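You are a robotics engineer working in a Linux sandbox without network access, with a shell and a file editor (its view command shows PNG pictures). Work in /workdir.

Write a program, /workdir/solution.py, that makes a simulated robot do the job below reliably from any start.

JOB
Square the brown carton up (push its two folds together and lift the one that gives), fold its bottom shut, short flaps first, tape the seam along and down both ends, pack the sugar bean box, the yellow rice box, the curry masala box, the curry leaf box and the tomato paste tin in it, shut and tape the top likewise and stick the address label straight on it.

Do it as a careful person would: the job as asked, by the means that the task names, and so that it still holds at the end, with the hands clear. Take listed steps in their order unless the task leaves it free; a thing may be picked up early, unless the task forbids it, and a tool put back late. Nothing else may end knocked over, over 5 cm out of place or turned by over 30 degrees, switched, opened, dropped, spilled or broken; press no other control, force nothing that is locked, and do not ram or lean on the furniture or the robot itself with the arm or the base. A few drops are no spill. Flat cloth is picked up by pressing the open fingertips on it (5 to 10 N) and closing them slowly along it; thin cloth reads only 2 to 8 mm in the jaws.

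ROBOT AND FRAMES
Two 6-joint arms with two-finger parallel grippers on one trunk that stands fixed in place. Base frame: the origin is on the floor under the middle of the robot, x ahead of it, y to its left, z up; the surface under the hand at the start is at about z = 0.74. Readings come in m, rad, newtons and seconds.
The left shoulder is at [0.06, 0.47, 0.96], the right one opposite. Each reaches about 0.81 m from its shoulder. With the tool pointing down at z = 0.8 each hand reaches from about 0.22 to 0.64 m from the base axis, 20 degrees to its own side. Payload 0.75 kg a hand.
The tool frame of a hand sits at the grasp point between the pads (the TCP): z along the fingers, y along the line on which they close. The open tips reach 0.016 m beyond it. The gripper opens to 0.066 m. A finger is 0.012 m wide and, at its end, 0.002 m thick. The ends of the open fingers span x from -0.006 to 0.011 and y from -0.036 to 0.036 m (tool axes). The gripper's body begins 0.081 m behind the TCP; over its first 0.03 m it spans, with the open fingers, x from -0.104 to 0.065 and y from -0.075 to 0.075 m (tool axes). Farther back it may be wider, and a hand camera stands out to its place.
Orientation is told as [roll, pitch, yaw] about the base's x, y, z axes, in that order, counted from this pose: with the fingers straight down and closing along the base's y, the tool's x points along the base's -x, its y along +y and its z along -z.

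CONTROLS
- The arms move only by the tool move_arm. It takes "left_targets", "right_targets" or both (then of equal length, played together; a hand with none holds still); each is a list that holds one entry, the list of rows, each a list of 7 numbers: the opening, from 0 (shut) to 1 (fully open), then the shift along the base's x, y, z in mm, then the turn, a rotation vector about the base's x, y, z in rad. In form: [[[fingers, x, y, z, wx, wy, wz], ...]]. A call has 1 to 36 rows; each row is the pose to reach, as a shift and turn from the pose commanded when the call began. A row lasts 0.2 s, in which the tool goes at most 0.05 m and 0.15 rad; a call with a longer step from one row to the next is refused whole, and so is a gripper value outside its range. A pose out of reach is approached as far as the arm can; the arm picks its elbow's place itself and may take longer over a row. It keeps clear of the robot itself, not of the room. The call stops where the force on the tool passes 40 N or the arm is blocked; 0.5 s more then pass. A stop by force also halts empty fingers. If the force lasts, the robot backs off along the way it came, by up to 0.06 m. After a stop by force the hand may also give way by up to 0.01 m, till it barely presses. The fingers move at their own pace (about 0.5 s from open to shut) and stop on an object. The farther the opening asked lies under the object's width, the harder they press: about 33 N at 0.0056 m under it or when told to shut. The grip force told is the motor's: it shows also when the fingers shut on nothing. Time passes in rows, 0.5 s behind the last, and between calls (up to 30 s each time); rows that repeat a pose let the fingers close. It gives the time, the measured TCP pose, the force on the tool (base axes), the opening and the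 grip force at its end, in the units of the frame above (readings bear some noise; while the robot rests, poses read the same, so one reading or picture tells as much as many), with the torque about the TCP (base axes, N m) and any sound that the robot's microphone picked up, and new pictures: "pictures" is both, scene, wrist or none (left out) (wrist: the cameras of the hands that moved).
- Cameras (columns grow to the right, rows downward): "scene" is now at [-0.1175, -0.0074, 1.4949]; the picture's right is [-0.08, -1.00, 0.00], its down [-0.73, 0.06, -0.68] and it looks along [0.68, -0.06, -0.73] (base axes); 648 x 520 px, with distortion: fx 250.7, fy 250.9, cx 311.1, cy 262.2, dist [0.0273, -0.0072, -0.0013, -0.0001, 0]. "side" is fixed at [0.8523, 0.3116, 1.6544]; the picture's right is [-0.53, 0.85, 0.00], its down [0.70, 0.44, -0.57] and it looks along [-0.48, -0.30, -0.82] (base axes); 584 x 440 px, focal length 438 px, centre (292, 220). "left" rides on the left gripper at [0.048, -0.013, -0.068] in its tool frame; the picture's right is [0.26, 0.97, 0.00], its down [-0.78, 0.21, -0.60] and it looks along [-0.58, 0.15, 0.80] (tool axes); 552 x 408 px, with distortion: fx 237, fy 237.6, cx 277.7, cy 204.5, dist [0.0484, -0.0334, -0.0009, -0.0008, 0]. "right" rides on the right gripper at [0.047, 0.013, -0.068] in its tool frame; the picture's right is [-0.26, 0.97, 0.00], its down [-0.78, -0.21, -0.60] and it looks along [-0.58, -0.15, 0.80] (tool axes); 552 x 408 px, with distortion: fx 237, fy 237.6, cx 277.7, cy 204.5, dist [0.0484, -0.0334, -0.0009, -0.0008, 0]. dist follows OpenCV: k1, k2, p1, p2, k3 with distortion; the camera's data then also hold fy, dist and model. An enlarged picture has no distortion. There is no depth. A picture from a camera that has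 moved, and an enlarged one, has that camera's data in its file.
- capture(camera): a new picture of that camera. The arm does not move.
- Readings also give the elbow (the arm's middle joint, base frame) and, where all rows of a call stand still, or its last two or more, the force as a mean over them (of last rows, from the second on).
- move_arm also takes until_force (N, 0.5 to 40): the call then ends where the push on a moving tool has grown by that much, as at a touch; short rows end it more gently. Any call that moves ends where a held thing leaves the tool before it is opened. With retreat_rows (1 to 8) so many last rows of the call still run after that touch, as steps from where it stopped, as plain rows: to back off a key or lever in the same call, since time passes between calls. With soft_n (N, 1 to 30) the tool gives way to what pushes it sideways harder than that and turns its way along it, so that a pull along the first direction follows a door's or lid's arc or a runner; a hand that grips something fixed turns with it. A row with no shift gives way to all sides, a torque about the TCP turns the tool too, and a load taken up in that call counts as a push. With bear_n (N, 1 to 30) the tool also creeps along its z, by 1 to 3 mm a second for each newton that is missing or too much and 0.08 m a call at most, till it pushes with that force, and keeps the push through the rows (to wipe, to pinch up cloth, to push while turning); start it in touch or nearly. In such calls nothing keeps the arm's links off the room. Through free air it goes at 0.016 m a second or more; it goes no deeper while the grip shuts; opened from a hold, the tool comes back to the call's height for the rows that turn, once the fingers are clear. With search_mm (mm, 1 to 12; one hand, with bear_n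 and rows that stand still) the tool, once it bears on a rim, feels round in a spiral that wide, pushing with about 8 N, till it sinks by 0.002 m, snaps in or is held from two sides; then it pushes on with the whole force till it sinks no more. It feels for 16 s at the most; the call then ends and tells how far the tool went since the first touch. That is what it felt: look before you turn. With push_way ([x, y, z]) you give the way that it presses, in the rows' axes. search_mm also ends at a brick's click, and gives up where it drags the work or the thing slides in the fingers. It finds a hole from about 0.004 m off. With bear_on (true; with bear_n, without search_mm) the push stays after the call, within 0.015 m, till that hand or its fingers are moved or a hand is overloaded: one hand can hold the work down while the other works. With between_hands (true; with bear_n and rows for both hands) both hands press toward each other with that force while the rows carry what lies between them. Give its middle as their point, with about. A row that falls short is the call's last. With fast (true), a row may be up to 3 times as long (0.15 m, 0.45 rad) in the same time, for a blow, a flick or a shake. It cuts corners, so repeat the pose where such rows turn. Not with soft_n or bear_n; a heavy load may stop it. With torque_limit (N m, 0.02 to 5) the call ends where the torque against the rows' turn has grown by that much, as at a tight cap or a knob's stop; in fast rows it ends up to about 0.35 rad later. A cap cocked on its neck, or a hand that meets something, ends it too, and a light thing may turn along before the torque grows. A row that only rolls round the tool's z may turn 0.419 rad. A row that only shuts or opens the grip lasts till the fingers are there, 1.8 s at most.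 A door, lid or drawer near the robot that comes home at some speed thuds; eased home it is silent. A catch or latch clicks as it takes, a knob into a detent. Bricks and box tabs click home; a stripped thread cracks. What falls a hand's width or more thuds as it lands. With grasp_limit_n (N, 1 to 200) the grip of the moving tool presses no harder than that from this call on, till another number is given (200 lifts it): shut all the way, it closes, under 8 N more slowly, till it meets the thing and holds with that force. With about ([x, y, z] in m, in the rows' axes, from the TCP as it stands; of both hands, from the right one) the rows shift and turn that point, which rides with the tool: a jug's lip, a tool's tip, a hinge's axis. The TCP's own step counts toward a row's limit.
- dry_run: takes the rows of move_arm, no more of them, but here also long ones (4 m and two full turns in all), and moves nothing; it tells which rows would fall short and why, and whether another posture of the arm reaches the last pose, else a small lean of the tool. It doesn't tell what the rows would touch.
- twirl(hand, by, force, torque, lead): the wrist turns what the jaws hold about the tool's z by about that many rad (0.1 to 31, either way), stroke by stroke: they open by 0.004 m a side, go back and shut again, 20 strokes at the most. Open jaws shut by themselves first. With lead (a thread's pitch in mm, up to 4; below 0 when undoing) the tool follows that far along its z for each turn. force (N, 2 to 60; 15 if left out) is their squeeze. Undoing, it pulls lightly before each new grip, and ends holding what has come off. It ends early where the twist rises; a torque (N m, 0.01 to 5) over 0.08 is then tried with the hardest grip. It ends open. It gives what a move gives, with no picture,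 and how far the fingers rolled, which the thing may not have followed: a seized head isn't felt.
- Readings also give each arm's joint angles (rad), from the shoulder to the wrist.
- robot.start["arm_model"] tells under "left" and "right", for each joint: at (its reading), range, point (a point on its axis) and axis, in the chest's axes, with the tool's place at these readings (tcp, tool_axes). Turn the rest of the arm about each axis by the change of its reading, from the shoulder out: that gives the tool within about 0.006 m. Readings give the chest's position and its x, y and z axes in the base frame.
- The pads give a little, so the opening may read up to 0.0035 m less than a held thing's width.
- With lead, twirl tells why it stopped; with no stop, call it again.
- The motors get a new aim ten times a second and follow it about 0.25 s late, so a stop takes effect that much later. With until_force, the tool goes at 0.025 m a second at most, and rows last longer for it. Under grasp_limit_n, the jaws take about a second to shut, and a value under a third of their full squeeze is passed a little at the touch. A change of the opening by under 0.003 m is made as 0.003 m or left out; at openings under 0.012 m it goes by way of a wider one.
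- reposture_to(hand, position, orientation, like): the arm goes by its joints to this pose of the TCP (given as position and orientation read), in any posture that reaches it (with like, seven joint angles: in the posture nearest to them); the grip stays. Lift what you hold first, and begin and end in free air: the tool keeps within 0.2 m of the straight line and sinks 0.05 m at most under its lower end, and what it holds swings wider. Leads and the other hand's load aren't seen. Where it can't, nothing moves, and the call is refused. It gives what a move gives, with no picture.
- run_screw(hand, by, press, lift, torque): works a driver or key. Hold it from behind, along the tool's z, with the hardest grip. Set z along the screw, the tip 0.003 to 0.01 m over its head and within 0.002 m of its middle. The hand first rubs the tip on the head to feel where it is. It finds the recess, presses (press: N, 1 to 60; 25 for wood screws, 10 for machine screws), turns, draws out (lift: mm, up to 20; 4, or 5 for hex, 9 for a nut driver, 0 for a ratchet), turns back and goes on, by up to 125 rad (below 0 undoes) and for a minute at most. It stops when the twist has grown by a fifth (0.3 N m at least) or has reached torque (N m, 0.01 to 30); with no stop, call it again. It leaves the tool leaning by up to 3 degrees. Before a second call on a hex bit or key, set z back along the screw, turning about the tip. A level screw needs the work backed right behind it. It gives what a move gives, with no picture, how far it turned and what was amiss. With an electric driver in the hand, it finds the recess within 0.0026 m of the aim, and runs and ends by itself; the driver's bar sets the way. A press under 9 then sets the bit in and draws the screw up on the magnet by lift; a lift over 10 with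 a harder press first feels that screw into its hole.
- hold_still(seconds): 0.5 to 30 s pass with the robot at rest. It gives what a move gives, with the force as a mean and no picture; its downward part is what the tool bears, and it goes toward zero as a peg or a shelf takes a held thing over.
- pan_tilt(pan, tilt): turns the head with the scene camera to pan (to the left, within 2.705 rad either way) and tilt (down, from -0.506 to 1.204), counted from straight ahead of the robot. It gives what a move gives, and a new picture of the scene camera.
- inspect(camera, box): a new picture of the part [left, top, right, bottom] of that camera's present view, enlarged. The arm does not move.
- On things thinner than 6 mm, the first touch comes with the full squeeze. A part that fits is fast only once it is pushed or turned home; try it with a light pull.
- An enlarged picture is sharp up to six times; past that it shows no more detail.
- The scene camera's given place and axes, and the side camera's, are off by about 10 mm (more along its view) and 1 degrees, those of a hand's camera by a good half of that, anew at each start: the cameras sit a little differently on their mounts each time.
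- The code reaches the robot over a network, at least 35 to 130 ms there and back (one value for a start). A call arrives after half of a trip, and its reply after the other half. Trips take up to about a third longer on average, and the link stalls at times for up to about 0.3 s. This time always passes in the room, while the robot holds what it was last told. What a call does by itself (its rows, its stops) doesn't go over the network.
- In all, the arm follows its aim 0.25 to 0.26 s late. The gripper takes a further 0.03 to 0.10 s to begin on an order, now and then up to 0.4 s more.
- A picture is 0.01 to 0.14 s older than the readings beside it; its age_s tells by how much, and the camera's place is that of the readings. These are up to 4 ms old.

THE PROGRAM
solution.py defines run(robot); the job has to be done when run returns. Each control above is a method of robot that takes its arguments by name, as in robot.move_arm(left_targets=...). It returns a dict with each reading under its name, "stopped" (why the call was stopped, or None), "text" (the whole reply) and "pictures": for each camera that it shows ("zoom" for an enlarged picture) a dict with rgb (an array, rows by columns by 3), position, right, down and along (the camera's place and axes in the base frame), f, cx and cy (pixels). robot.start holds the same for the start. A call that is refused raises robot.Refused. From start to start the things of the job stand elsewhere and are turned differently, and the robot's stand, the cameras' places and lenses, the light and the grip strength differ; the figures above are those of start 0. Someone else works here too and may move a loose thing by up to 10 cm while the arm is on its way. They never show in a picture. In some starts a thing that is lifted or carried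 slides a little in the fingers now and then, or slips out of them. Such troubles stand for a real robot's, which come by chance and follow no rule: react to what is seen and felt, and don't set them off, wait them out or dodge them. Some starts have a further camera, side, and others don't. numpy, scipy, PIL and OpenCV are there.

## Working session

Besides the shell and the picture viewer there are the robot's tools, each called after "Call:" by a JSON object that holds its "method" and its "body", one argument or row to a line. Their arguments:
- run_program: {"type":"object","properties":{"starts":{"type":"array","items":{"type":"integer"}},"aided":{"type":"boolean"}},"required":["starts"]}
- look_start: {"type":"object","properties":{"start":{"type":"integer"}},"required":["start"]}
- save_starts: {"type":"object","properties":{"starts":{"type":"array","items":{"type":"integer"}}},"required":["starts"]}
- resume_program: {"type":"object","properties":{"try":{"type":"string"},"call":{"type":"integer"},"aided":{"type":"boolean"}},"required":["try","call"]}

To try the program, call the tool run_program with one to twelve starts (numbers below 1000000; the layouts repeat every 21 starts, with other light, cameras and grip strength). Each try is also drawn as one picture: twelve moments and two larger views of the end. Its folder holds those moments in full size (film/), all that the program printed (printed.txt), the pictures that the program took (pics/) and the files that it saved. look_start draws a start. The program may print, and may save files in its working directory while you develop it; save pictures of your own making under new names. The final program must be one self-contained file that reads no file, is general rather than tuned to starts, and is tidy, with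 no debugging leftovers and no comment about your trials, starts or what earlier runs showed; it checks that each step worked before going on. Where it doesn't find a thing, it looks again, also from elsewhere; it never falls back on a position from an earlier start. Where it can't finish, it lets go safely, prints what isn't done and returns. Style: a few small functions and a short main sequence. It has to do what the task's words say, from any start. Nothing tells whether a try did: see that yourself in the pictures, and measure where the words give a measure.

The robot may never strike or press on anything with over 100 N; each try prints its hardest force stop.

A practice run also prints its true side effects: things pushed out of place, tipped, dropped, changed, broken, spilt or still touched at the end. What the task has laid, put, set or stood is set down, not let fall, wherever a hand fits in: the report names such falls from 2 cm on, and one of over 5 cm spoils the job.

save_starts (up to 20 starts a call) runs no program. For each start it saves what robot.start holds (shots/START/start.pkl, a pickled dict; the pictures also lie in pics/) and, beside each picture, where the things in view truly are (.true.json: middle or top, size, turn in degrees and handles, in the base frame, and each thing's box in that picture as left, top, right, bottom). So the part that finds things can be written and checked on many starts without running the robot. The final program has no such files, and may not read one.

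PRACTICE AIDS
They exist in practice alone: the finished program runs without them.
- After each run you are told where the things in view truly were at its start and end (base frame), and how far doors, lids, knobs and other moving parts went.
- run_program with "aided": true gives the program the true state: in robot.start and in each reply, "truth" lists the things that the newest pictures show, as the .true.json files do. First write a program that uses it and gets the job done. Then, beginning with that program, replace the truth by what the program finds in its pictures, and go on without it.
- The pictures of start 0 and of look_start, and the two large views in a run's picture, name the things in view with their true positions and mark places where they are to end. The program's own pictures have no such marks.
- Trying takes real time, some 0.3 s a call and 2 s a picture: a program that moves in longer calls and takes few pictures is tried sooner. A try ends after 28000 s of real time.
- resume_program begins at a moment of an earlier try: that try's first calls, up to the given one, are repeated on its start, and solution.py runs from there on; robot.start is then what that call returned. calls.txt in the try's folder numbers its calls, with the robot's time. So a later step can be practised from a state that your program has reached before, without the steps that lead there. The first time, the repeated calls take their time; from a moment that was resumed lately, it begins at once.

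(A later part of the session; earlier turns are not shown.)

```bash
cd /workdir; wc -l src/*.py; cat src/a_core.py
```

```text
   452 src/a_core.py
   370 src/b_vision.py
   189 src/c_eyes.py
   357 src/d_erect.py
   290 src/e_tape.py
    88 src/f_turn.py
   227 src/g_pack.py
   133 src/h_label.py
    38 src/i_main.py
   103 src/z_dbg.py
  2247 total
"""Erect a carton, tape its bottom, pack it, tape its top and label it."""
import contextlib
import copy
import itertools
import re

import cv2
import numpy as np
from scipy.spatial.transform import Rotation

X, Y, Z = np.eye(3)
TABLE = 0.74
DOWN = np.diag([-1.0, 1.0, -1.0])
TIP, JAWS = 0.0165, 0.066
ROW_TIME = 0.2
SHOULDER, PARKED = np.array([[0.06, -0.47, 0.96], [0.33, -0.42, 1.05]])
NO_LOAD = (0.0, np.zeros(3))
JOINT_LIMITS = np.array([[-1.2, 2.0], [-1.81, 1.22], [0.04, 3.10], [-3.05, 3.05], [-1.83, 2.19], [-3.05, 3.05]])
JOINT_STIFFNESS = np.array([250.0, 270.0, 250.0, 80.0, 120.0, 60.0])


class Failed(Exception):
    """A step of the job could not be done."""


# ---------------------------------------------------------------- geometry

def vec(*values):
    return np.array(values, float)


def norm(v):
    return float(np.linalg.norm(v))


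def unit(v):
    return np.asarray(v, float) / np.linalg.norm(v)


def turn(rotation_vector):
    return Rotation.from_rotvec(rotation_vector).as_matrix()


def rot(axis, degrees):
    return turn(unit(axis) * np.radians(degrees))


def rotvec(R):
    return Rotation.from_matrix(R).as_rotvec()


def tool(along, closing):
    """Tool axes with the fingers pointing along one direction and closing along another."""
    z = unit(along)
    y = unit(closing - np.dot(closing, z) * z)
    return np.column_stack([np.cross(y, z), y, z])


def facing(along, closing, side=Z):
    """Of the two tool postures for these directions, the one with the hand's wide side (its -x) towards the given side."""
    return min((tool(along, s * closing) for s in (1, -1)), key=lambda R: R[:, 0] @ side)


def by_tip(tip, R, x=0.005):
    """The tool pose that puts the fingertips at a point; x picks a place across their 12 mm."""
    return tip - R @ vec(x, 0, TIP), R


def between(a, b, share):
    return a[0] + share * (b[0] - a[0]), turn(share * rotvec(b[1] @ a[1].T)) @ a[1]


def apart(a, b, metres, radians):
    """The distance of two poses, counted in steps of the given size."""
    return max(norm(b[0] - a[0]) / metres, norm(rotvec(b[1] @ a[1].T)) / radians)


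def heading(yaw):
    return vec(np.cos(yaw), np.sin(yaw), 0)


def about_y(a):
    c, s = np.cos(a), np.sin(a)
    return np.array([[c, 0, s], [0, 1, 0], [-s, 0, c]])


def about_z(a):
    c, s = np.cos(a), np.sin(a)
    return np.array([[c, -s, 0], [s, c, 0], [0, 0, 1]])


def wrap(a, period=2 * np.pi):
    return (a + period / 2) % period - period / 2


# ---------------------------------------------------------------- arms

def chain(side, q):
    """Tool position and axes, and the points and axes of the six joints (side: 1 right, -1 left)."""
    shoulder = SHOULDER * [1, side, 1]
    upper = about_z(side * q[0]) @ about_y(q[1])
    elbow = shoulder + upper @ vec(0.0595, 0, 0.3)
    fore = upper @ about_y(q[2])
    wrist = elbow + 0.3 * fore[:, 2]
    hand = fore @ about_z(side * q[3]) @ about_y(q[4])
    points = np.array([shoulder, shoulder, elbow, wrist, wrist, wrist])
    axes = np.array([side * Z, upper[:, 1], upper[:, 1], side * fore[:, 2], hand[:, 1], side * hand[:, 2]])
    return wrist + 0.1998 * hand[:, 2], hand @ about_z(side * q[5]), points, axes


def joints_for(side, p, R, near=None):
    """Joint angles for a tool pose; of the two wrist postures, the one nearer to the given angles."""
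    d = p - 0.1998 * R[:, 2] - SHOULDER * [1, side, 1]
    upper, offset = np.hypot(0.0595, 0.3), np.arctan2(0.0595, 0.3)
    waist = np.arctan2(d[1], d[0])
    bend = np.arccos(np.clip((d @ d - upper ** 2 - 0.09) / (0.6 * upper), -1, 1))
    lean = np.arctan2(np.hypot(d[0], d[1]), d[2]) - np.arctan2(0.3 * np.sin(bend), upper + 0.3 * np.cos(bend))
    M = (about_z(waist) @ about_y(lean + bend)).T @ R
    options = [vec(side * waist, lean - offset, bend + offset, side * np.arctan2(f * M[1, 2], f * M[0, 2]),
                   f * np.arccos(np.clip(M[2, 2], -1, 1)), side * np.arctan2(f * M[2, 1], -f * M[2, 0]))
               for f in (1, -1)]
    if near is None:
        return options[0]
    return min((near + wrap(q - near) for q in options), key=lambda q: norm(q - near))


class Arm:
    """One arm, with a model of how far its soft joints trail their command."""

    def __init__(self, name, side):
        self.name, self.side, self.shoulder = name, side, SHOULDER * [1, side, 1]
        self.grip = 1.0
        self.offset = np.zeros(6)
        self.way = np.zeros(6)
        self.trim = np.zeros(6)
        self.load = NO_LOAD
        self.friction = vec(0.003, 0.018, 0.0075, 0.002, 0.003, 0.003)
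        self.sag = vec(0, 0.0031, 0.0012, 0.012, 0.006, 0)
        self.doubt = [np.diag([(0.4 * f) ** 2, (0.3 * s) ** 2]) for f, s in zip(self.friction, self.sag)]

    def read(self, reply):
        n = self.name
        self.read_p = vec(*reply[n + '_position'])
        self.read_R = Rotation.from_euler('xyz', reply[n + '_orientation']).as_matrix() @ DOWN
        coarse = np.delete(vec(*reply[n + '_joint angles']), 2)
        fine = joints_for(self.side, self.read_p, self.read_R, coarse)
        self.q = (fine if np.abs(fine - coarse).max() < 0.008 else coarse) + self.offset
        self.p, self.R = chain(self.side, self.q)[:2]
        self.force = vec(*reply[n + '_contact_force'])
        self.width = reply[n + '_gripper_width']

    def rezero(self, offset):
        change, self.offset = offset - self.offset, offset
        self.q = self.q + change
        self.p, self.R = chain(self.side, self.q)[:2]
        self.aim_at(self.aim_q + change)

    def outward(self, at):
        """The level direction from the shoulder to a point."""
        return unit((at - self.shoulder) * [1, 1, 0])

    def within(self, at, radius):
        """A point, drawn in level to so far from the shoulder if it lies farther."""
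        return at - max((at - self.shoulder) @ self.outward(at) - radius, 0) * self.outward(at)

    def margin(self, q):
        """How far (rad) a posture is from joint limits and from a stretched elbow."""
        q = q - self.offset
        return min((q - JOINT_LIMITS[:, 0]).min(), (JOINT_LIMITS[:, 1] - q).min(), q[2] - 0.35)

    def follow(self, poses, q):
        """Joint angles along straight lines through the poses from posture q, and the margin of that way."""
        way, worst = [], self.margin(q)
        for pose in poses:
            start = chain(self.side, q)[:2]
            count = int(apart(start, pose, 0.03, 0.12)) + 1
            for t in np.arange(1, count + 1) / count:
                last, q = q, joints_for(self.side, *between(start, pose, t), q)
                worst = min(worst, self.margin(q), max(0.6 - np.abs(q - last).max(), 0.03))
            way.append(q)
        return way, worst

    def posture(self, poses, allowed=lambda q: True):
        """The wrist posture at the first pose from which all the poses are best reached, and its margin."""
        q = joints_for(self.side, *poses[0])
        options = [q, wrap(q * [1, 1, 1, 1, -1, 1] + [0, 0, 0, np.pi, 0, np.pi])]
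        margins = [self.follow(poses, q)[1] if allowed(q) else -1 for q in options]
        best = int(np.argmax([min(m, 0.3) - 0.01 * np.abs(q[[3, 5]]).sum() for m, q in zip(margins, options)]))
        return options[best], margins[best]

    def terms(self, q, way):
        """Per joint: friction term, own weight's torque, and the give under what the hand carries."""
        p, R, points, axes = chain(self.side, q)

        def torque(weight, at):
            return np.einsum('ij,ij->i', axes, np.cross(at - points, weight * Z))

        own = (torque(3.9, points[2]) * [1, 1, 0, 0, 0, 0]
               + torque(9.8, (points[2] + points[3]) / 2) * [1, 1, 1, 0, 0, 0] + torque(8.8, p - 0.12 * R[:, 2]))
        carried = torque(self.load[0], p + R @ self.load[1])
        drag = way * vec(1, 0.62 + 0.06 * abs(own[1] + carried[1]), 1, 1, 1, 1)
        return drag, own, carried / JOINT_STIFFNESS

    def lead(self, q, way):
        """How far the command has to lie beyond the joint angles wanted."""
        drag, own, give = self.terms(q, way)
        return self.friction * drag + self.sag * own + give

    def command(self, q, way):
        return chain(self.side, q - self.offset + self.lead(q, way) + self.trim)[:2]

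    def observed_lead(self):
        return joints_for(self.side, *self.sent, self.q) + self.offset - self.q

    def learn(self, moved):
        """Refine the joint model after a move through free air; after a stop, refine the guess of the command instead."""
        if self.adrift:
            self.sent = self.command(self.q, self.way)
            return
        miss = self.observed_lead() - self.lead(self.q, self.way)
        drag, own, _ = self.terms(self.q, self.way)
        for i in np.flatnonzero(moved & (np.abs(miss) < 0.025)):
            h = vec(drag[i], own[i])
            gain = self.doubt[i] @ h / (h @ self.doubt[i] @ h + 0.003 ** 2)
            self.friction[i] += gain[0] * miss[i]
            self.sag[i] += gain[1] * miss[i]
            self.doubt[i] = self.doubt[i] - np.outer(gain, h @ self.doubt[i])

    def aim_at(self, q):
        self.aim_q = q
        self.aim_p, self.aim_R = chain(self.side, q)[:2]

    def lag(self, way):
        """How far the arm is held back in a direction; it presses with about 1.2 N for each millimetre."""
        return (self.aim_p - self.p) @ way

    def holds(self, thickness):
        return self.grip == 0 and abs(self.width - thickness) < min(0.6 * thickness, 0.008)

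    def resume_from_reading(self):
        """After a stop the command is not told; take it from where the arm rests."""
        self.way, self.trim, self.adrift = np.zeros(6), np.zeros(6), True
        self.aim_at(self.q)
        self.sent = self.command(self.q, self.way)


def lay_rows(paths, speed, spin):
    """Cut each arm's waypoints (position, axes, grip; None keeps a value) into rows of joint angles and grip."""
    now = {a: (a.aim_p, a.aim_R, a.grip, a.aim_q) for a in paths}
    rows = {a: [] for a in paths}
    for k in range(max(map(len, paths.values()))):
        goal, count = {}, 1.0
        for a, path in paths.items():
            given = tuple(path[min(k, len(path) - 1)]) + (None, None)
            goal[a] = tuple(old if new is None else new for new, old in zip(given[:3], now[a]))
            count = max(count, apart(now[a], goal[a], speed * ROW_TIME, spin * ROW_TIME))
        count = int(np.ceil(count - 1e-6))
        for a in paths:
            q = now[a][3]
            for t in np.arange(1, count + 1) / count:
                q = joints_for(a.side, *between(now[a], goal[a], t), q)
                rows[a].append((q, goal[a][2]))
            now[a] = (*goal[a], q)
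    return rows


def next_call(rows):
    """The commands of one call, in steps that the robot accepts: (poses, their row, how many rows are done by then)."""
    now, steps = {a: a.sent for a in rows[0]}, []
    for k, row in enumerate(rows):
        goal = {a: a.command(q, way) for a, (q, _, way) in row.items()}
        count = int(max(apart(now[a], goal[a], 0.049, 0.148) for a in row)) + 1
        steps += [({a: between(now[a], goal[a], n / count) for a in row}, row, k + n // count) for n in range(1, count + 1)]
        now = goal
    return steps[:int(np.ceil(len(steps) / np.ceil(len(steps) / 36)))]


class Rig:
    """The robot: both arms and the cameras."""

    def __init__(self, robot):
        self.robot = robot
        self.left, self.right = Arm('left', -1), Arm('right', 1)
        self.arms = (self.left, self.right)
        self.sounds = ''
        self.note(robot.start)
        for arm in self.arms:
            arm.resume_from_reading()

    def note(self, reply):
        if 'left_position' in reply:
            for arm in self.arms:
                arm.read(reply)
        self.sounds += ' '.join(re.findall(r'heard: .*', reply['text']))
        return reply

    def call(self, name, **arguments):
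        return self.note(getattr(self.robot, name)(**arguments))

    def assume(self, arm, q):
        """Go to a posture through free air, by an absolute pose, so that the command is known exactly."""
        try:
            self.reposture(arm, q)
        except self.robot.Refused:
            raised = joints_for(arm.side, PARKED * [1, arm.side, 1], DOWN)[:3]
            for goal in (np.r_[raised, arm.aim_q[3:]], np.r_[raised, q[3:]], q):
                self.sweep(arm, goal)

    def reposture(self, arm, q):
        arm.way, arm.trim = np.zeros(6), np.zeros(6)
        p, R = arm.command(q, arm.way)
        self.call('reposture_to', hand=arm.name, position=p.tolist(), like=np.insert(q, 2, 0).tolist(),
                  orientation=Rotation.from_matrix(R @ DOWN).as_euler('xyz').tolist())
        arm.sent, arm.adrift = (p, R), False
        arm.aim_at(q)

    def park(self, *arms):
        for arm in arms or self.arms:
            if not self.parked(arm):
                self.assume(arm, joints_for(arm.side, PARKED * [1, arm.side, 1], DOWN))

    def parked(self, arm):
        return apart((arm.aim_p, arm.aim_R), (PARKED * [1, arm.side, 1], DOWN), 0.001, 0.01) < 1

    def play(self, rows, **options):
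        """Send each arm's rows of (joint angles, grip, friction way); go on after a row that falls a little short."""
        rows = [dict(zip(rows, row)) for row in zip(*rows.values())]
        while rows:
            steps = next_call(rows)
            targets = {a.name + '_targets': [[[float(row[a][1]), *(1000 * (poses[a][0] - a.sent[0])).tolist(),
                                               *rotvec(poses[a][1] @ a.sent[1].T).tolist()] for poses, row, _ in steps]]
                       for a in rows[0]}
            reply = self.call('move_arm', **targets, **options)
            short = re.findall(r'(left|right) hand out of reach.*?row (\d+).*?short by ([\d.]+) m', reply['text'])
            poses, row, done = steps[min((int(n) for _, n, _ in short), default=len(steps)) - 1]
            for a, (q, a.grip, a.way) in row.items():
                a.sent = a.command(a.q, a.way) if any(name == a.name for name, _, _ in short) else poses[a]
                a.aim_at(joints_for(a.side, *chain(a.side, q)[:2], a.q))
            if reply['stopped'] or any(float(metres) > 0.035 for _, _, metres in short):
                for a in row:
                    a.resume_from_reading()
                raise Failed(reply['stopped'] or 'a pose was out of reach')
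            rows = rows[max(done, 1) if short else done:]

    def move(self, paths, speed=0.2, spin=0.7, hold=0, free=False, **options):
        """Move the arms through their waypoints together; free says that they touch nothing at the end."""
        rows, travel = {}, {}
        for arm, laid in lay_rows(paths, speed, spin).items():
            q0, way, run = arm.aim_q, arm.way, np.zeros(6)
            rows[arm] = []
            for q, grip in laid + laid[-1:] * hold:
                step = q - q0
                run = np.where(step * run < 0, step, run + step)
                q0, way = q, np.clip(way + step / 0.0015, -1, 1)
                rows[arm].append((q, grip, way))
            travel[arm] = np.abs(run) > 0.03
            if free:
                arm.trim = np.zeros(6)
        self.play(rows, **options)
        if free:
            for arm in paths:
                arm.learn(travel[arm])

    def sweep(self, arm, q):
        """Go straight by the joints, which may take the wrist through its stretched posture."""
        change = q - arm.aim_q
        count = int(np.abs(change * [2, 2, 2, 1, 1, 1]).max() / 0.1) + 1
        arm.trim = np.zeros(6)
        self.play({arm: [(q - k / count * change, arm.grip, np.sign(change)) for k in reversed(range(count))]})
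        arm.learn(np.zeros(6, bool))
        if norm(arm.q - q) > 0.6:
            raise Failed(f'the {arm.name} arm did not reach its posture')

    def go(self, arm, p=None, R=None, grip=None, **options):
        self.move({arm: [(p, R, grip)]}, **options)

    def shift(self, arm, d, **options):
        self.go(arm, arm.aim_p + d, **options)

    def glide(self, arm, p, R, like=None):
        """Through free air: straight where the wrist allows it, else by the joints."""
        (q,), margin = arm.follow([(p, R)], arm.aim_q)
        if margin > 0.05 and (like is None or norm(q - like) < 0.1):
            self.go(arm, p, R, speed=0.25, free=True)
        else:
            self.assume(arm, arm.posture([(p, R)])[0] if like is None else like)

    def reach(self, arm, poses, grip=None, height=1.08):
        """Travel above everything to the first of the poses, in a posture that suits them all."""
        p, R = poses[0]
        wrist = vec(p[0], p[1], max(height, p[2])) - 0.2 * R[:, 2]
        above = arm.within(wrist, np.sqrt(0.59 ** 2 - (wrist - arm.shoulder)[2] ** 2)) + 0.2 * R[:, 2]
        q, margin = arm.posture(poses)
        if margin < 0:
            raise Failed(f'the {arm.name} hand cannot reach {np.round(p, 2)}')
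        if arm.aim_p[2] < height - 0.01:
            self.glide(arm, vec(*arm.aim_p[:2], height), arm.aim_R)
        if grip is not None and grip != arm.grip:
            self.go(arm, grip=grip)
        high = joints_for(arm.side, above, R, q)
        self.glide(arm, above, R, high if arm.margin(high) > 0.05 else None)
        self.glide(arm, p, R, q)

    def settle(self, *arms, within=0.0015, tries=2):
        """In free air, take out what is left of the joints' lag."""
        for _ in range(tries):
            rows = {}
            for a in arms:
                if norm(a.aim_p - a.p) > within or norm(rotvec(a.aim_R @ a.R.T)) > 8 * within:
                    error = a.aim_q - a.q
                    way = np.where(np.abs(error) > 0.0015, np.sign(error), a.way)
                    seen = a.observed_lead() - a.lead(a.q, a.way)
                    a.trim = np.where(way * a.way > 0, seen, 0.3 * seen).clip(-0.03, 0.03)
                    rows[a] = [(a.aim_q, a.grip, way)] * 2
            if rows:
                self.play(rows)

    def pinch(self, ways, thickness):
        """Bring the open fingers along their ways, shut them, and check that they hold something so thick."""
        self.move(ways, speed=0.06, free=True)
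        self.settle(*ways)
        if any(norm(arm.aim_p - arm.p) > 0.012 for arm in ways):
            raise Failed('the fingers did not get to what they were to grip')
        self.move({arm: [(None, None, 0)] for arm in ways}, hold=4)
        self.show('pinch', *ways)  #D
        if not all(arm.holds(thickness) for arm in ways):
            raise Failed('the fingers missed what they were to grip')

    def withdraw(self, *arms):
        """Let go, draw the hands back and up, and park them."""
        arms = [arm for arm in arms or self.arms if not self.parked(arm)]
        for arm in arms:
            self.go(arm, grip=min(arm.width / JAWS + 0.3, 1), hold=2, grasp_limit_n=200)
            arm.load = NO_LOAD
        for arm in arms:
            for way in (-0.05 * arm.aim_R[:, 2], 0.05 * Z, 0.05 * Z, 0.05 * Z):
                if arm.aim_p[2] < 1.07 and arm.follow([(arm.aim_p + way, arm.aim_R)], arm.aim_q)[1] > 0.03:
                    with contextlib.suppress(Failed):
                        self.shift(arm, way, speed=0.08)
        for arm in arms:
            self.park(arm)

    def retry(self, step, *arms, tries=3):
        """Do a step; if it fails, withdraw the arms and begin it anew."""
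        for left in reversed(range(tries)):
            try:
                return step()
            except (Failed, self.robot.Refused) as trouble:
                self.trouble(trouble)  #D
                if not left:
                    raise Failed(trouble) from None
                self.withdraw(*arms)
```

```bash
cd /workdir; cat src/e_tape.py
```

```text
# ---------------------------------------------------------------- taping

ROLLER = vec(0.232, -0.036, 0.003)
GUN_WIDTH = 0.022
CARRY = vec(0.2, -0.45, 2.3, 0, 0.5, -2.6)

# Places of the roller: along the seam, above it, the handle's lean, and a shift and cant that offset the arm's sideways give.
BEFORE_WALL = (-0.016, -0.04, 3)
ON_FAR_WALL = [(0.016, up, 3, 0.004) for up in (-0.04, -0.012)]
ON_SEAM = [(along, -0.011, lean, -0.006, cant) for along, lean, cant in ((0.08, 10, 3.3), (0.16, 15, 3.3), (0.24, 25, 2.5))]
ROUND_NEAR_EDGE = [(0.256, -0.002, 25), (0.27, -0.004, 30), (0.274, -0.008, 45), (0.266, -0.016, 58), (0.248, -0.016, 58)]
ON_NEAR_WALL = [(0.226, -0.018, 58), (0.226, -0.035, 58), (0.226, -0.058, 57),
                (0.228, -0.058, 50), (0.231, -0.058, 44), (0.234, -0.058, 38), (0.238, -0.058, 32)]
OFF_WALL = [(0.29, -0.045, 35), (0.31, 0.03, 50)]


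class Held:
    """A thing in a hand, with its origin and axes in the tool's."""

    def tool_pose(self, origin, axes):
        R = axes @ self.axes.T
        return origin - R @ self.origin, R


class Gun(Held):
    """The tape gun, for the right hand. Its axes: along the handle, towards the roll, and up as it lies."""

    def __init__(self, rig, eyes):
        self.rig, self.eyes, self.arm = rig, eyes, rig.right
        self.pose = self.home = self.side = None
        self.touched = False

    def seek(self):
        """Find the gun; its home is where someone else last put it."""
        last = vec(0.42, -0.36, TABLE) if self.pose is None else on_table([0.06 * X], self.pose)[0]
        pose, self.side = self.eyes.seek('tape gun', find_gun, 0.3, [last], PLACES[::-1])
        if self.home is None or (not self.touched and moved(self.pose, pose, 0.05) > 0.025):
            self.home = pose
        self.pose, self.touched = pose, False
        log('gun lies', pose, self.side, 'home', self.home); self.rig.thing('gun')  #D

    @staticmethod
    def roomy(pose):
        """The pose, moved ahead if the leaning hand would have no room between the gun and the robot's stand."""
        return pose + (0.335 - pose[0]) * heading(pose[2]) if pose[0] < 0.32 else pose

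    def lead_by_handle(self, way, speed):
        """Pinch the handle from above at the first pose of a way, either way round, follow the way and let go."""
        rig, arm = self.rig, self.arm
        ways = [[(p, R @ about_z(about)) for p, R in [(way[0][0] - 0.06 * way[0][1][:, 2], way[0][1])] + way] for about in (0, np.pi)]
        way = max(ways, key=lambda way: min(arm.posture(way)[1], 0.2))
        rig.reach(arm, way, 0.8, height=1.03)
        self.touched = True
        rig.pinch({arm: way[1:2]}, GUN_WIDTH)
        rig.move({arm: way[2:]}, speed=speed, spin=0.5)
        rig.show('led', arm); rig.snap(); rig.thing('gun')  #D
        let_go(rig, arm)
        self.seek()

    def turn_over(self, goal):
        """Lift the gun by its handle's end till it hangs, turn it, and tip it over its roller to lie hub up, heading for the goal."""
        def hand(at, yaw, lean=0):
            return at, about_z(yaw) @ rot(Y, -lean) @ DOWN

        arm, length, start = self.arm, 0.283, on_table([vec(-0.04, 0, GUN_LEVEL)], self.pose)[0]
        end = on_table([vec((0.28 - goal[0]) / np.cos(goal[2]), 0, GUN_LEVEL + 0.004)], goal)[0]
        half_turn, high = np.pi * (self.side < 0), TABLE + length + 0.05
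        arc = [hand(end + length * ((1 - np.cos(a)) * heading(goal[2]) + (np.sin(a) - 0.1 * np.sin(a) ** 4) * Z), goal[2], 25 * np.sin(a))
               for a in np.radians(np.linspace(90, 0, 10))]
        lifted, middle = (arm.within(vec(*at[:2], high), 0.45) for at in (start, (start + arc[0][0]) / 2))
        stretch = np.arcsin(min(norm(start - arm.within(start, 0.55)) / 0.2, 0.7)) * np.cross(arm.outward(start), Z)
        spin = wrap(goal[2] + half_turn - self.pose[2])
        self.lead_by_handle([(start, turn(stretch) @ hand(start, self.pose[2])[1]), hand(lifted, self.pose[2])]
                            + [hand(middle, self.pose[2] + t * spin) for t in (0.25, 0.5, 0.75, 1)]
                            + [(p, R @ about_z(half_turn)) for p, R in [(vec(*arc[0][0][:2], high), arc[0][1])] + arc], 0.07)

    def bring(self, goal):
        """Get the lying gun to a pose, hub up."""
        if self.side < 0 or abs(wrap(goal[2] - self.pose[2])) > 0.7 or norm((self.pose - self.arm.shoulder)[:2]) > 0.56:
            self.turn_over(goal)
        if self.side > 0 and moved(self.pose, goal, 0.05) > 0.015:
            self.lead_by_handle([(vec(*pose[:2], TABLE + GUN_LEVEL), about_z(pose[2]) @ DOWN) for pose in (self.pose, goal)], 0.04)
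        if self.side < 0 or moved(self.pose, goal, 0.05) > 0.025:
            raise Failed('the tape gun did not get to its place')

    def bring_home(self):
        self.seek()
        self.bring(self.home)

    def upright(self, box, along, up, lean, across=0.0, cant=0.0):
        """The tool pose for a place of the roller, counted from the far end of the seam."""
        axes = rot(box.m, cant) @ rot(box.w, -lean) @ np.column_stack([-Z, -box.m, -box.w])
        return self.tool_pose(box.at(along - 0.122, across, up + 0.0025) - axes @ ROLLER, axes)

    def roller(self, p, R):
        return p + R @ (self.origin + self.axes @ ROLLER)

    def lag(self, way):
        arm = self.arm
        return (self.roller(arm.aim_p, arm.aim_R) - self.roller(arm.p, arm.R)) @ way

    def lying(self, pose):
        """The hand's pose on the lying gun, and a posture above it from which the wrist can turn the gun upright."""
        origin, axes = vec(*pose[:2], TABLE + GUN_LEVEL), about_z(pose[2])
        for tilt in (0, 3, -3, 6, -6, 9, -9, 12, -12):
            p, R = self.tool_pose(origin, rot(axes[:, 0], tilt) @ axes)
            q, margin = self.arm.posture([(p + 0.05 * Z, R), (p, R)], lambda q: q[3] + q[5] < 0)
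            if margin > 0.07:
                return p, R, q
        raise Failed('the tape gun is out of reach')

    def take(self):
        """Grip the handle leaning, so that it comes to rest against the palm."""
        rig, arm = self.rig, self.arm
        self.seek()
        self.bring(self.roomy(self.home))
        self.axes = tool(rot(Y, -44) @ -Z, -Y).T
        self.origin = self.axes @ vec(-0.04, 0, 0.006)
        p, R, q = self.lying(self.pose)
        rig.go(arm, grip=0.8)
        rig.assume(arm, CARRY)
        rig.assume(arm, q)
        rig.go(arm, p, R, speed=0.08, free=True)
        seen, support = track_gun(self.eyes.scene(vec(*self.pose[:2], TABLE) + 0.06 * heading(self.pose[2]), 0.2), self.pose)
        log('gun at hand', self.pose, seen, round(support, 2)); rig.thing('gun')  #D
        if support < 0.3 or moved(self.pose, seen, 0.05) > 0.015:
            raise Failed('the tape gun has been moved')
        self.touched = True
        rig.pinch({arm: [(p, R)]}, GUN_WIDTH)
        arm.load = (4.0, self.origin + self.axes @ vec(0.11, 0.005, 0))
        rig.shift(arm, 0.05 * Z, speed=0.06)
        rig.sweep(arm, CARRY)
        self.origin, self.axes = rot(Y, -5) @ self.origin, rot(Y, -5) @ self.axes
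        if not arm.holds(GUN_WIDTH):
            raise Failed('the tape gun slipped')

    def measure(self):
        """See how the gun has settled in the fingers; gives how much of its outline was found."""
        arm = self.arm

        def held(x):
            return turn(x[3:]) @ self.origin + x[:3], turn(x[3:]) @ self.axes

        def shape(x):
            origin, axes = held(x)
            return [arm.p + (origin + part @ axes.T) @ arm.R.T for part in GUN_RED]

        view = self.eyes.scene(np.concatenate(shape(np.zeros(6))).mean(0), 0.2)
        x, support = fit([view], [view.colour(*RED, value=0.15)], shape, np.zeros(6), vec(0.004, 0.002, 0.004, 0.01, 0.1, 0.01),
                         (0.025, 0.012, 0.006, 0.004))
        dbg_gun(self, view, shape(x), held(x), x, support)  #D
        self.origin, self.axes = held(x)
        return support

    def put_down(self):
        rig, arm = self.rig, self.arm
        p, R, q = self.lying(self.roomy(self.home))
        rig.sweep(arm, CARRY)
        rig.sweep(arm, q)
        rig.go(arm, p + 0.012 * Z, speed=0.06, free=True)
        rig.settle(arm)
        with contextlib.suppress(Failed):
            rig.go(arm, p - 0.003 * Z, speed=0.03)
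            arm.load = NO_LOAD
            rig.go(arm, p)
        arm.load = NO_LOAD
        rig.snap(); rig.thing('gun'); rig.show('down', arm)  #D
        rig.go(arm, grip=0.8, hold=2)
        rig.shift(arm, 0.06 * Z, speed=0.08)
        rig.park(arm)


def roll(gun, box, points, into=0 * X, press=0.0):
    """Take the roller through points, pressing into a face so that the hand is held back by at least so much."""
    rig, arm, deeper = gun.rig, gun.arm, 0.0

    def to(point):
        p, R = gun.upright(box, *point)
        rig.go(arm, p + deeper * into, R, speed=0.04, spin=0.4, hold=1)
        dbg_roll(gun, box, point)  #D
        if norm(gun.lag(np.eye(3))) > 0.04:
            raise Failed('the roller is stuck')

    to(points[0])
    missing = press - gun.lag(into)
    if missing > 0.018:
        raise Failed('the roller does not bear on the carton')
    if missing > 0.001:
        deeper = min(missing + 0.001, 0.01)
        to(points[0])
    for point in points[1:]:
        to(point)


def climb_edge(gun, box):
    """Roll from where the far wall is felt onto the seam; the soft arm may hang low, so go higher until the roller is over the edge."""
    wall = (gun.roller(gun.arm.p, gun.arm.R) - box.at(-0.122)) @ box.m
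    roll(gun, box, [(wall + 0.014, 0.001, 5)])
    for up in (0.007, 0.012, 0.017, 0.022):
        roll(gun, box, [(wall + 0.019, up, 8)])
        if up - gun.lag(Z) > 0.007 and gun.lag(box.m) < 0.006:
            return roll(gun, box, [(wall + 0.03, *ON_SEAM[0][1:]), ON_SEAM[0]], -Z, 0.017)
    raise Failed('the roller did not get over the edge')


def start_tape(rig, box, gun):
    """Roll the tape up the far wall and onto the seam, while the left hand holds the flaps."""
    p, R = gun.upright(box, -0.04, -0.04, 3)
    rig.sweep(gun.arm, joints_for(gun.arm.side, vec(p[0] - 0.05, p[1] - 0.17, max(p[2] + 0.04, 1.08)), R))
    gun.measure()
    rig.go(gun.arm, *gun.upright(box, -0.04, -0.04, 3), speed=0.1, free=True)
    rig.settle(gun.arm)
    if gun.measure() < 0.3:
        raise Failed('the tape gun does not sit right in the hand')
    rig.sounds = ''
    roll(gun, box, [BEFORE_WALL])
    roll(gun, box, ON_FAR_WALL, box.m, 0.021)
    climb_edge(gun, box)
    if 'rip' not in rig.sounds or 'snap' in rig.sounds:
        raise Failed('the tape did not take hold')


def finish_tape(rig, box, gun):
    """Roll the tape along the seam and down the near wall and cut it; the left hand makes way and pins the carton."""
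    left = rig.left
    pin, R = by_tip(box.at(-0.03, 0.058, 0.0025), facing(-Z - 0.4 * box.w - 0.1 * box.m, box.m, box.w), 0)
    rig.shift(left, 0.05 * Z, speed=0.06)
    rig.shift(left, 0.2 * box.w + 0.04 * Z)
    rig.glide(left, pin + 0.06 * Z + 0.17 * box.w + 0.08 * box.m, R)
    roll(gun, box, ON_SEAM, -Z, 0.017)
    rig.go(left, pin + 0.03 * Z, free=True)
    rig.go(left, pin - 0.016 * Z, speed=0.05)
    roll(gun, box, ROUND_NEAR_EDGE)
    torn = 'snap' in rig.sounds
    roll(gun, box, ON_NEAR_WALL, -box.m, 0.016)
    roll(gun, box, OFF_WALL)
    if torn:
        raise Failed('the tape tore')


def leave_seam(rig, box, gun):
    """Lift both hands off the carton and bring the gun round to its side."""
    left, right = rig.arms
    rise = np.clip(box.top[2] + 0.09 - gun.roller(right.aim_p, right.aim_R)[2], 0, 0.09)
    rig.move({left: [(left.aim_p + 0.06 * Z,)], right: [(right.aim_p + rise * Z,)]}, speed=0.08)
    rig.park(left)
    rig.go(right, vec(0.36, -0.28, 1.17), gun.upright(box, 0, 0, 3)[1])


def tape_shows(view, box, end):
    """Whether the wall at one end of the seam (1 near, -1 far) has the tape's stronger colour well down."""
    def saturation(down, *across):
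        points = [box.at(end * (LENGTH + CARD) / 2, side * a, -down) for a in across for side in (1, -1)]
        return np.median(sample(view.saturation, view.project(vec(*points))))

    log('tape', end, [round(float(saturation(d, 0.004, 0.012) - saturation(d, 0.05, 0.06)), 2) for d in (0.005, 0.015, 0.025, 0.035, 0.045, 0.055, 0.065)]); dbg_wall(view, box, end)  #D
    return all(saturation(down, 0.004, 0.012) > saturation(down, 0.05, 0.06) + 0.06 for down in (0.015, 0.03))


def check_tape(job, shape):
    if job.see(shape, (90, 90), (90, 55))[1] < 75:
        raise Failed('the tape does not hold the flaps')
    box = Box(job.carton, RIMS[shape])
    dbg_tape(job, shape)  #D
    far = job.eyes.glance(job.rig.right, box.at(-LENGTH / 2, 0, -0.025), 0.6 * box.m + 0.3 * box.w - 0.8 * Z, 0.2)
    if not tape_shows(job.eyes.scene(box.top, 0.2), box, 1) & tape_shows(far, box, -1):
        raise Failed('the tape does not run down both ends')


def tape_shut(job, shape):
    """Tape the seam that faces up."""
    rig, gun = job.rig, job.gun
    if rig.parked(rig.left):
        fold_long(job, shape)
    box = Box(job.carton, RIMS[shape])
    rig.retry(gun.take, rig.right)
    try:
        start_tape(rig, box, gun)
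        finish_tape(rig, box, gun)
    finally:
        with contextlib.suppress(Failed):
            leave_seam(rig, box, gun)
        for _ in range(3):
            if rig.right.holds(GUN_WIDTH):
                with contextlib.suppress(Failed):
                    gun.put_down()
        rig.withdraw()
    check_tape(job, shape)
```

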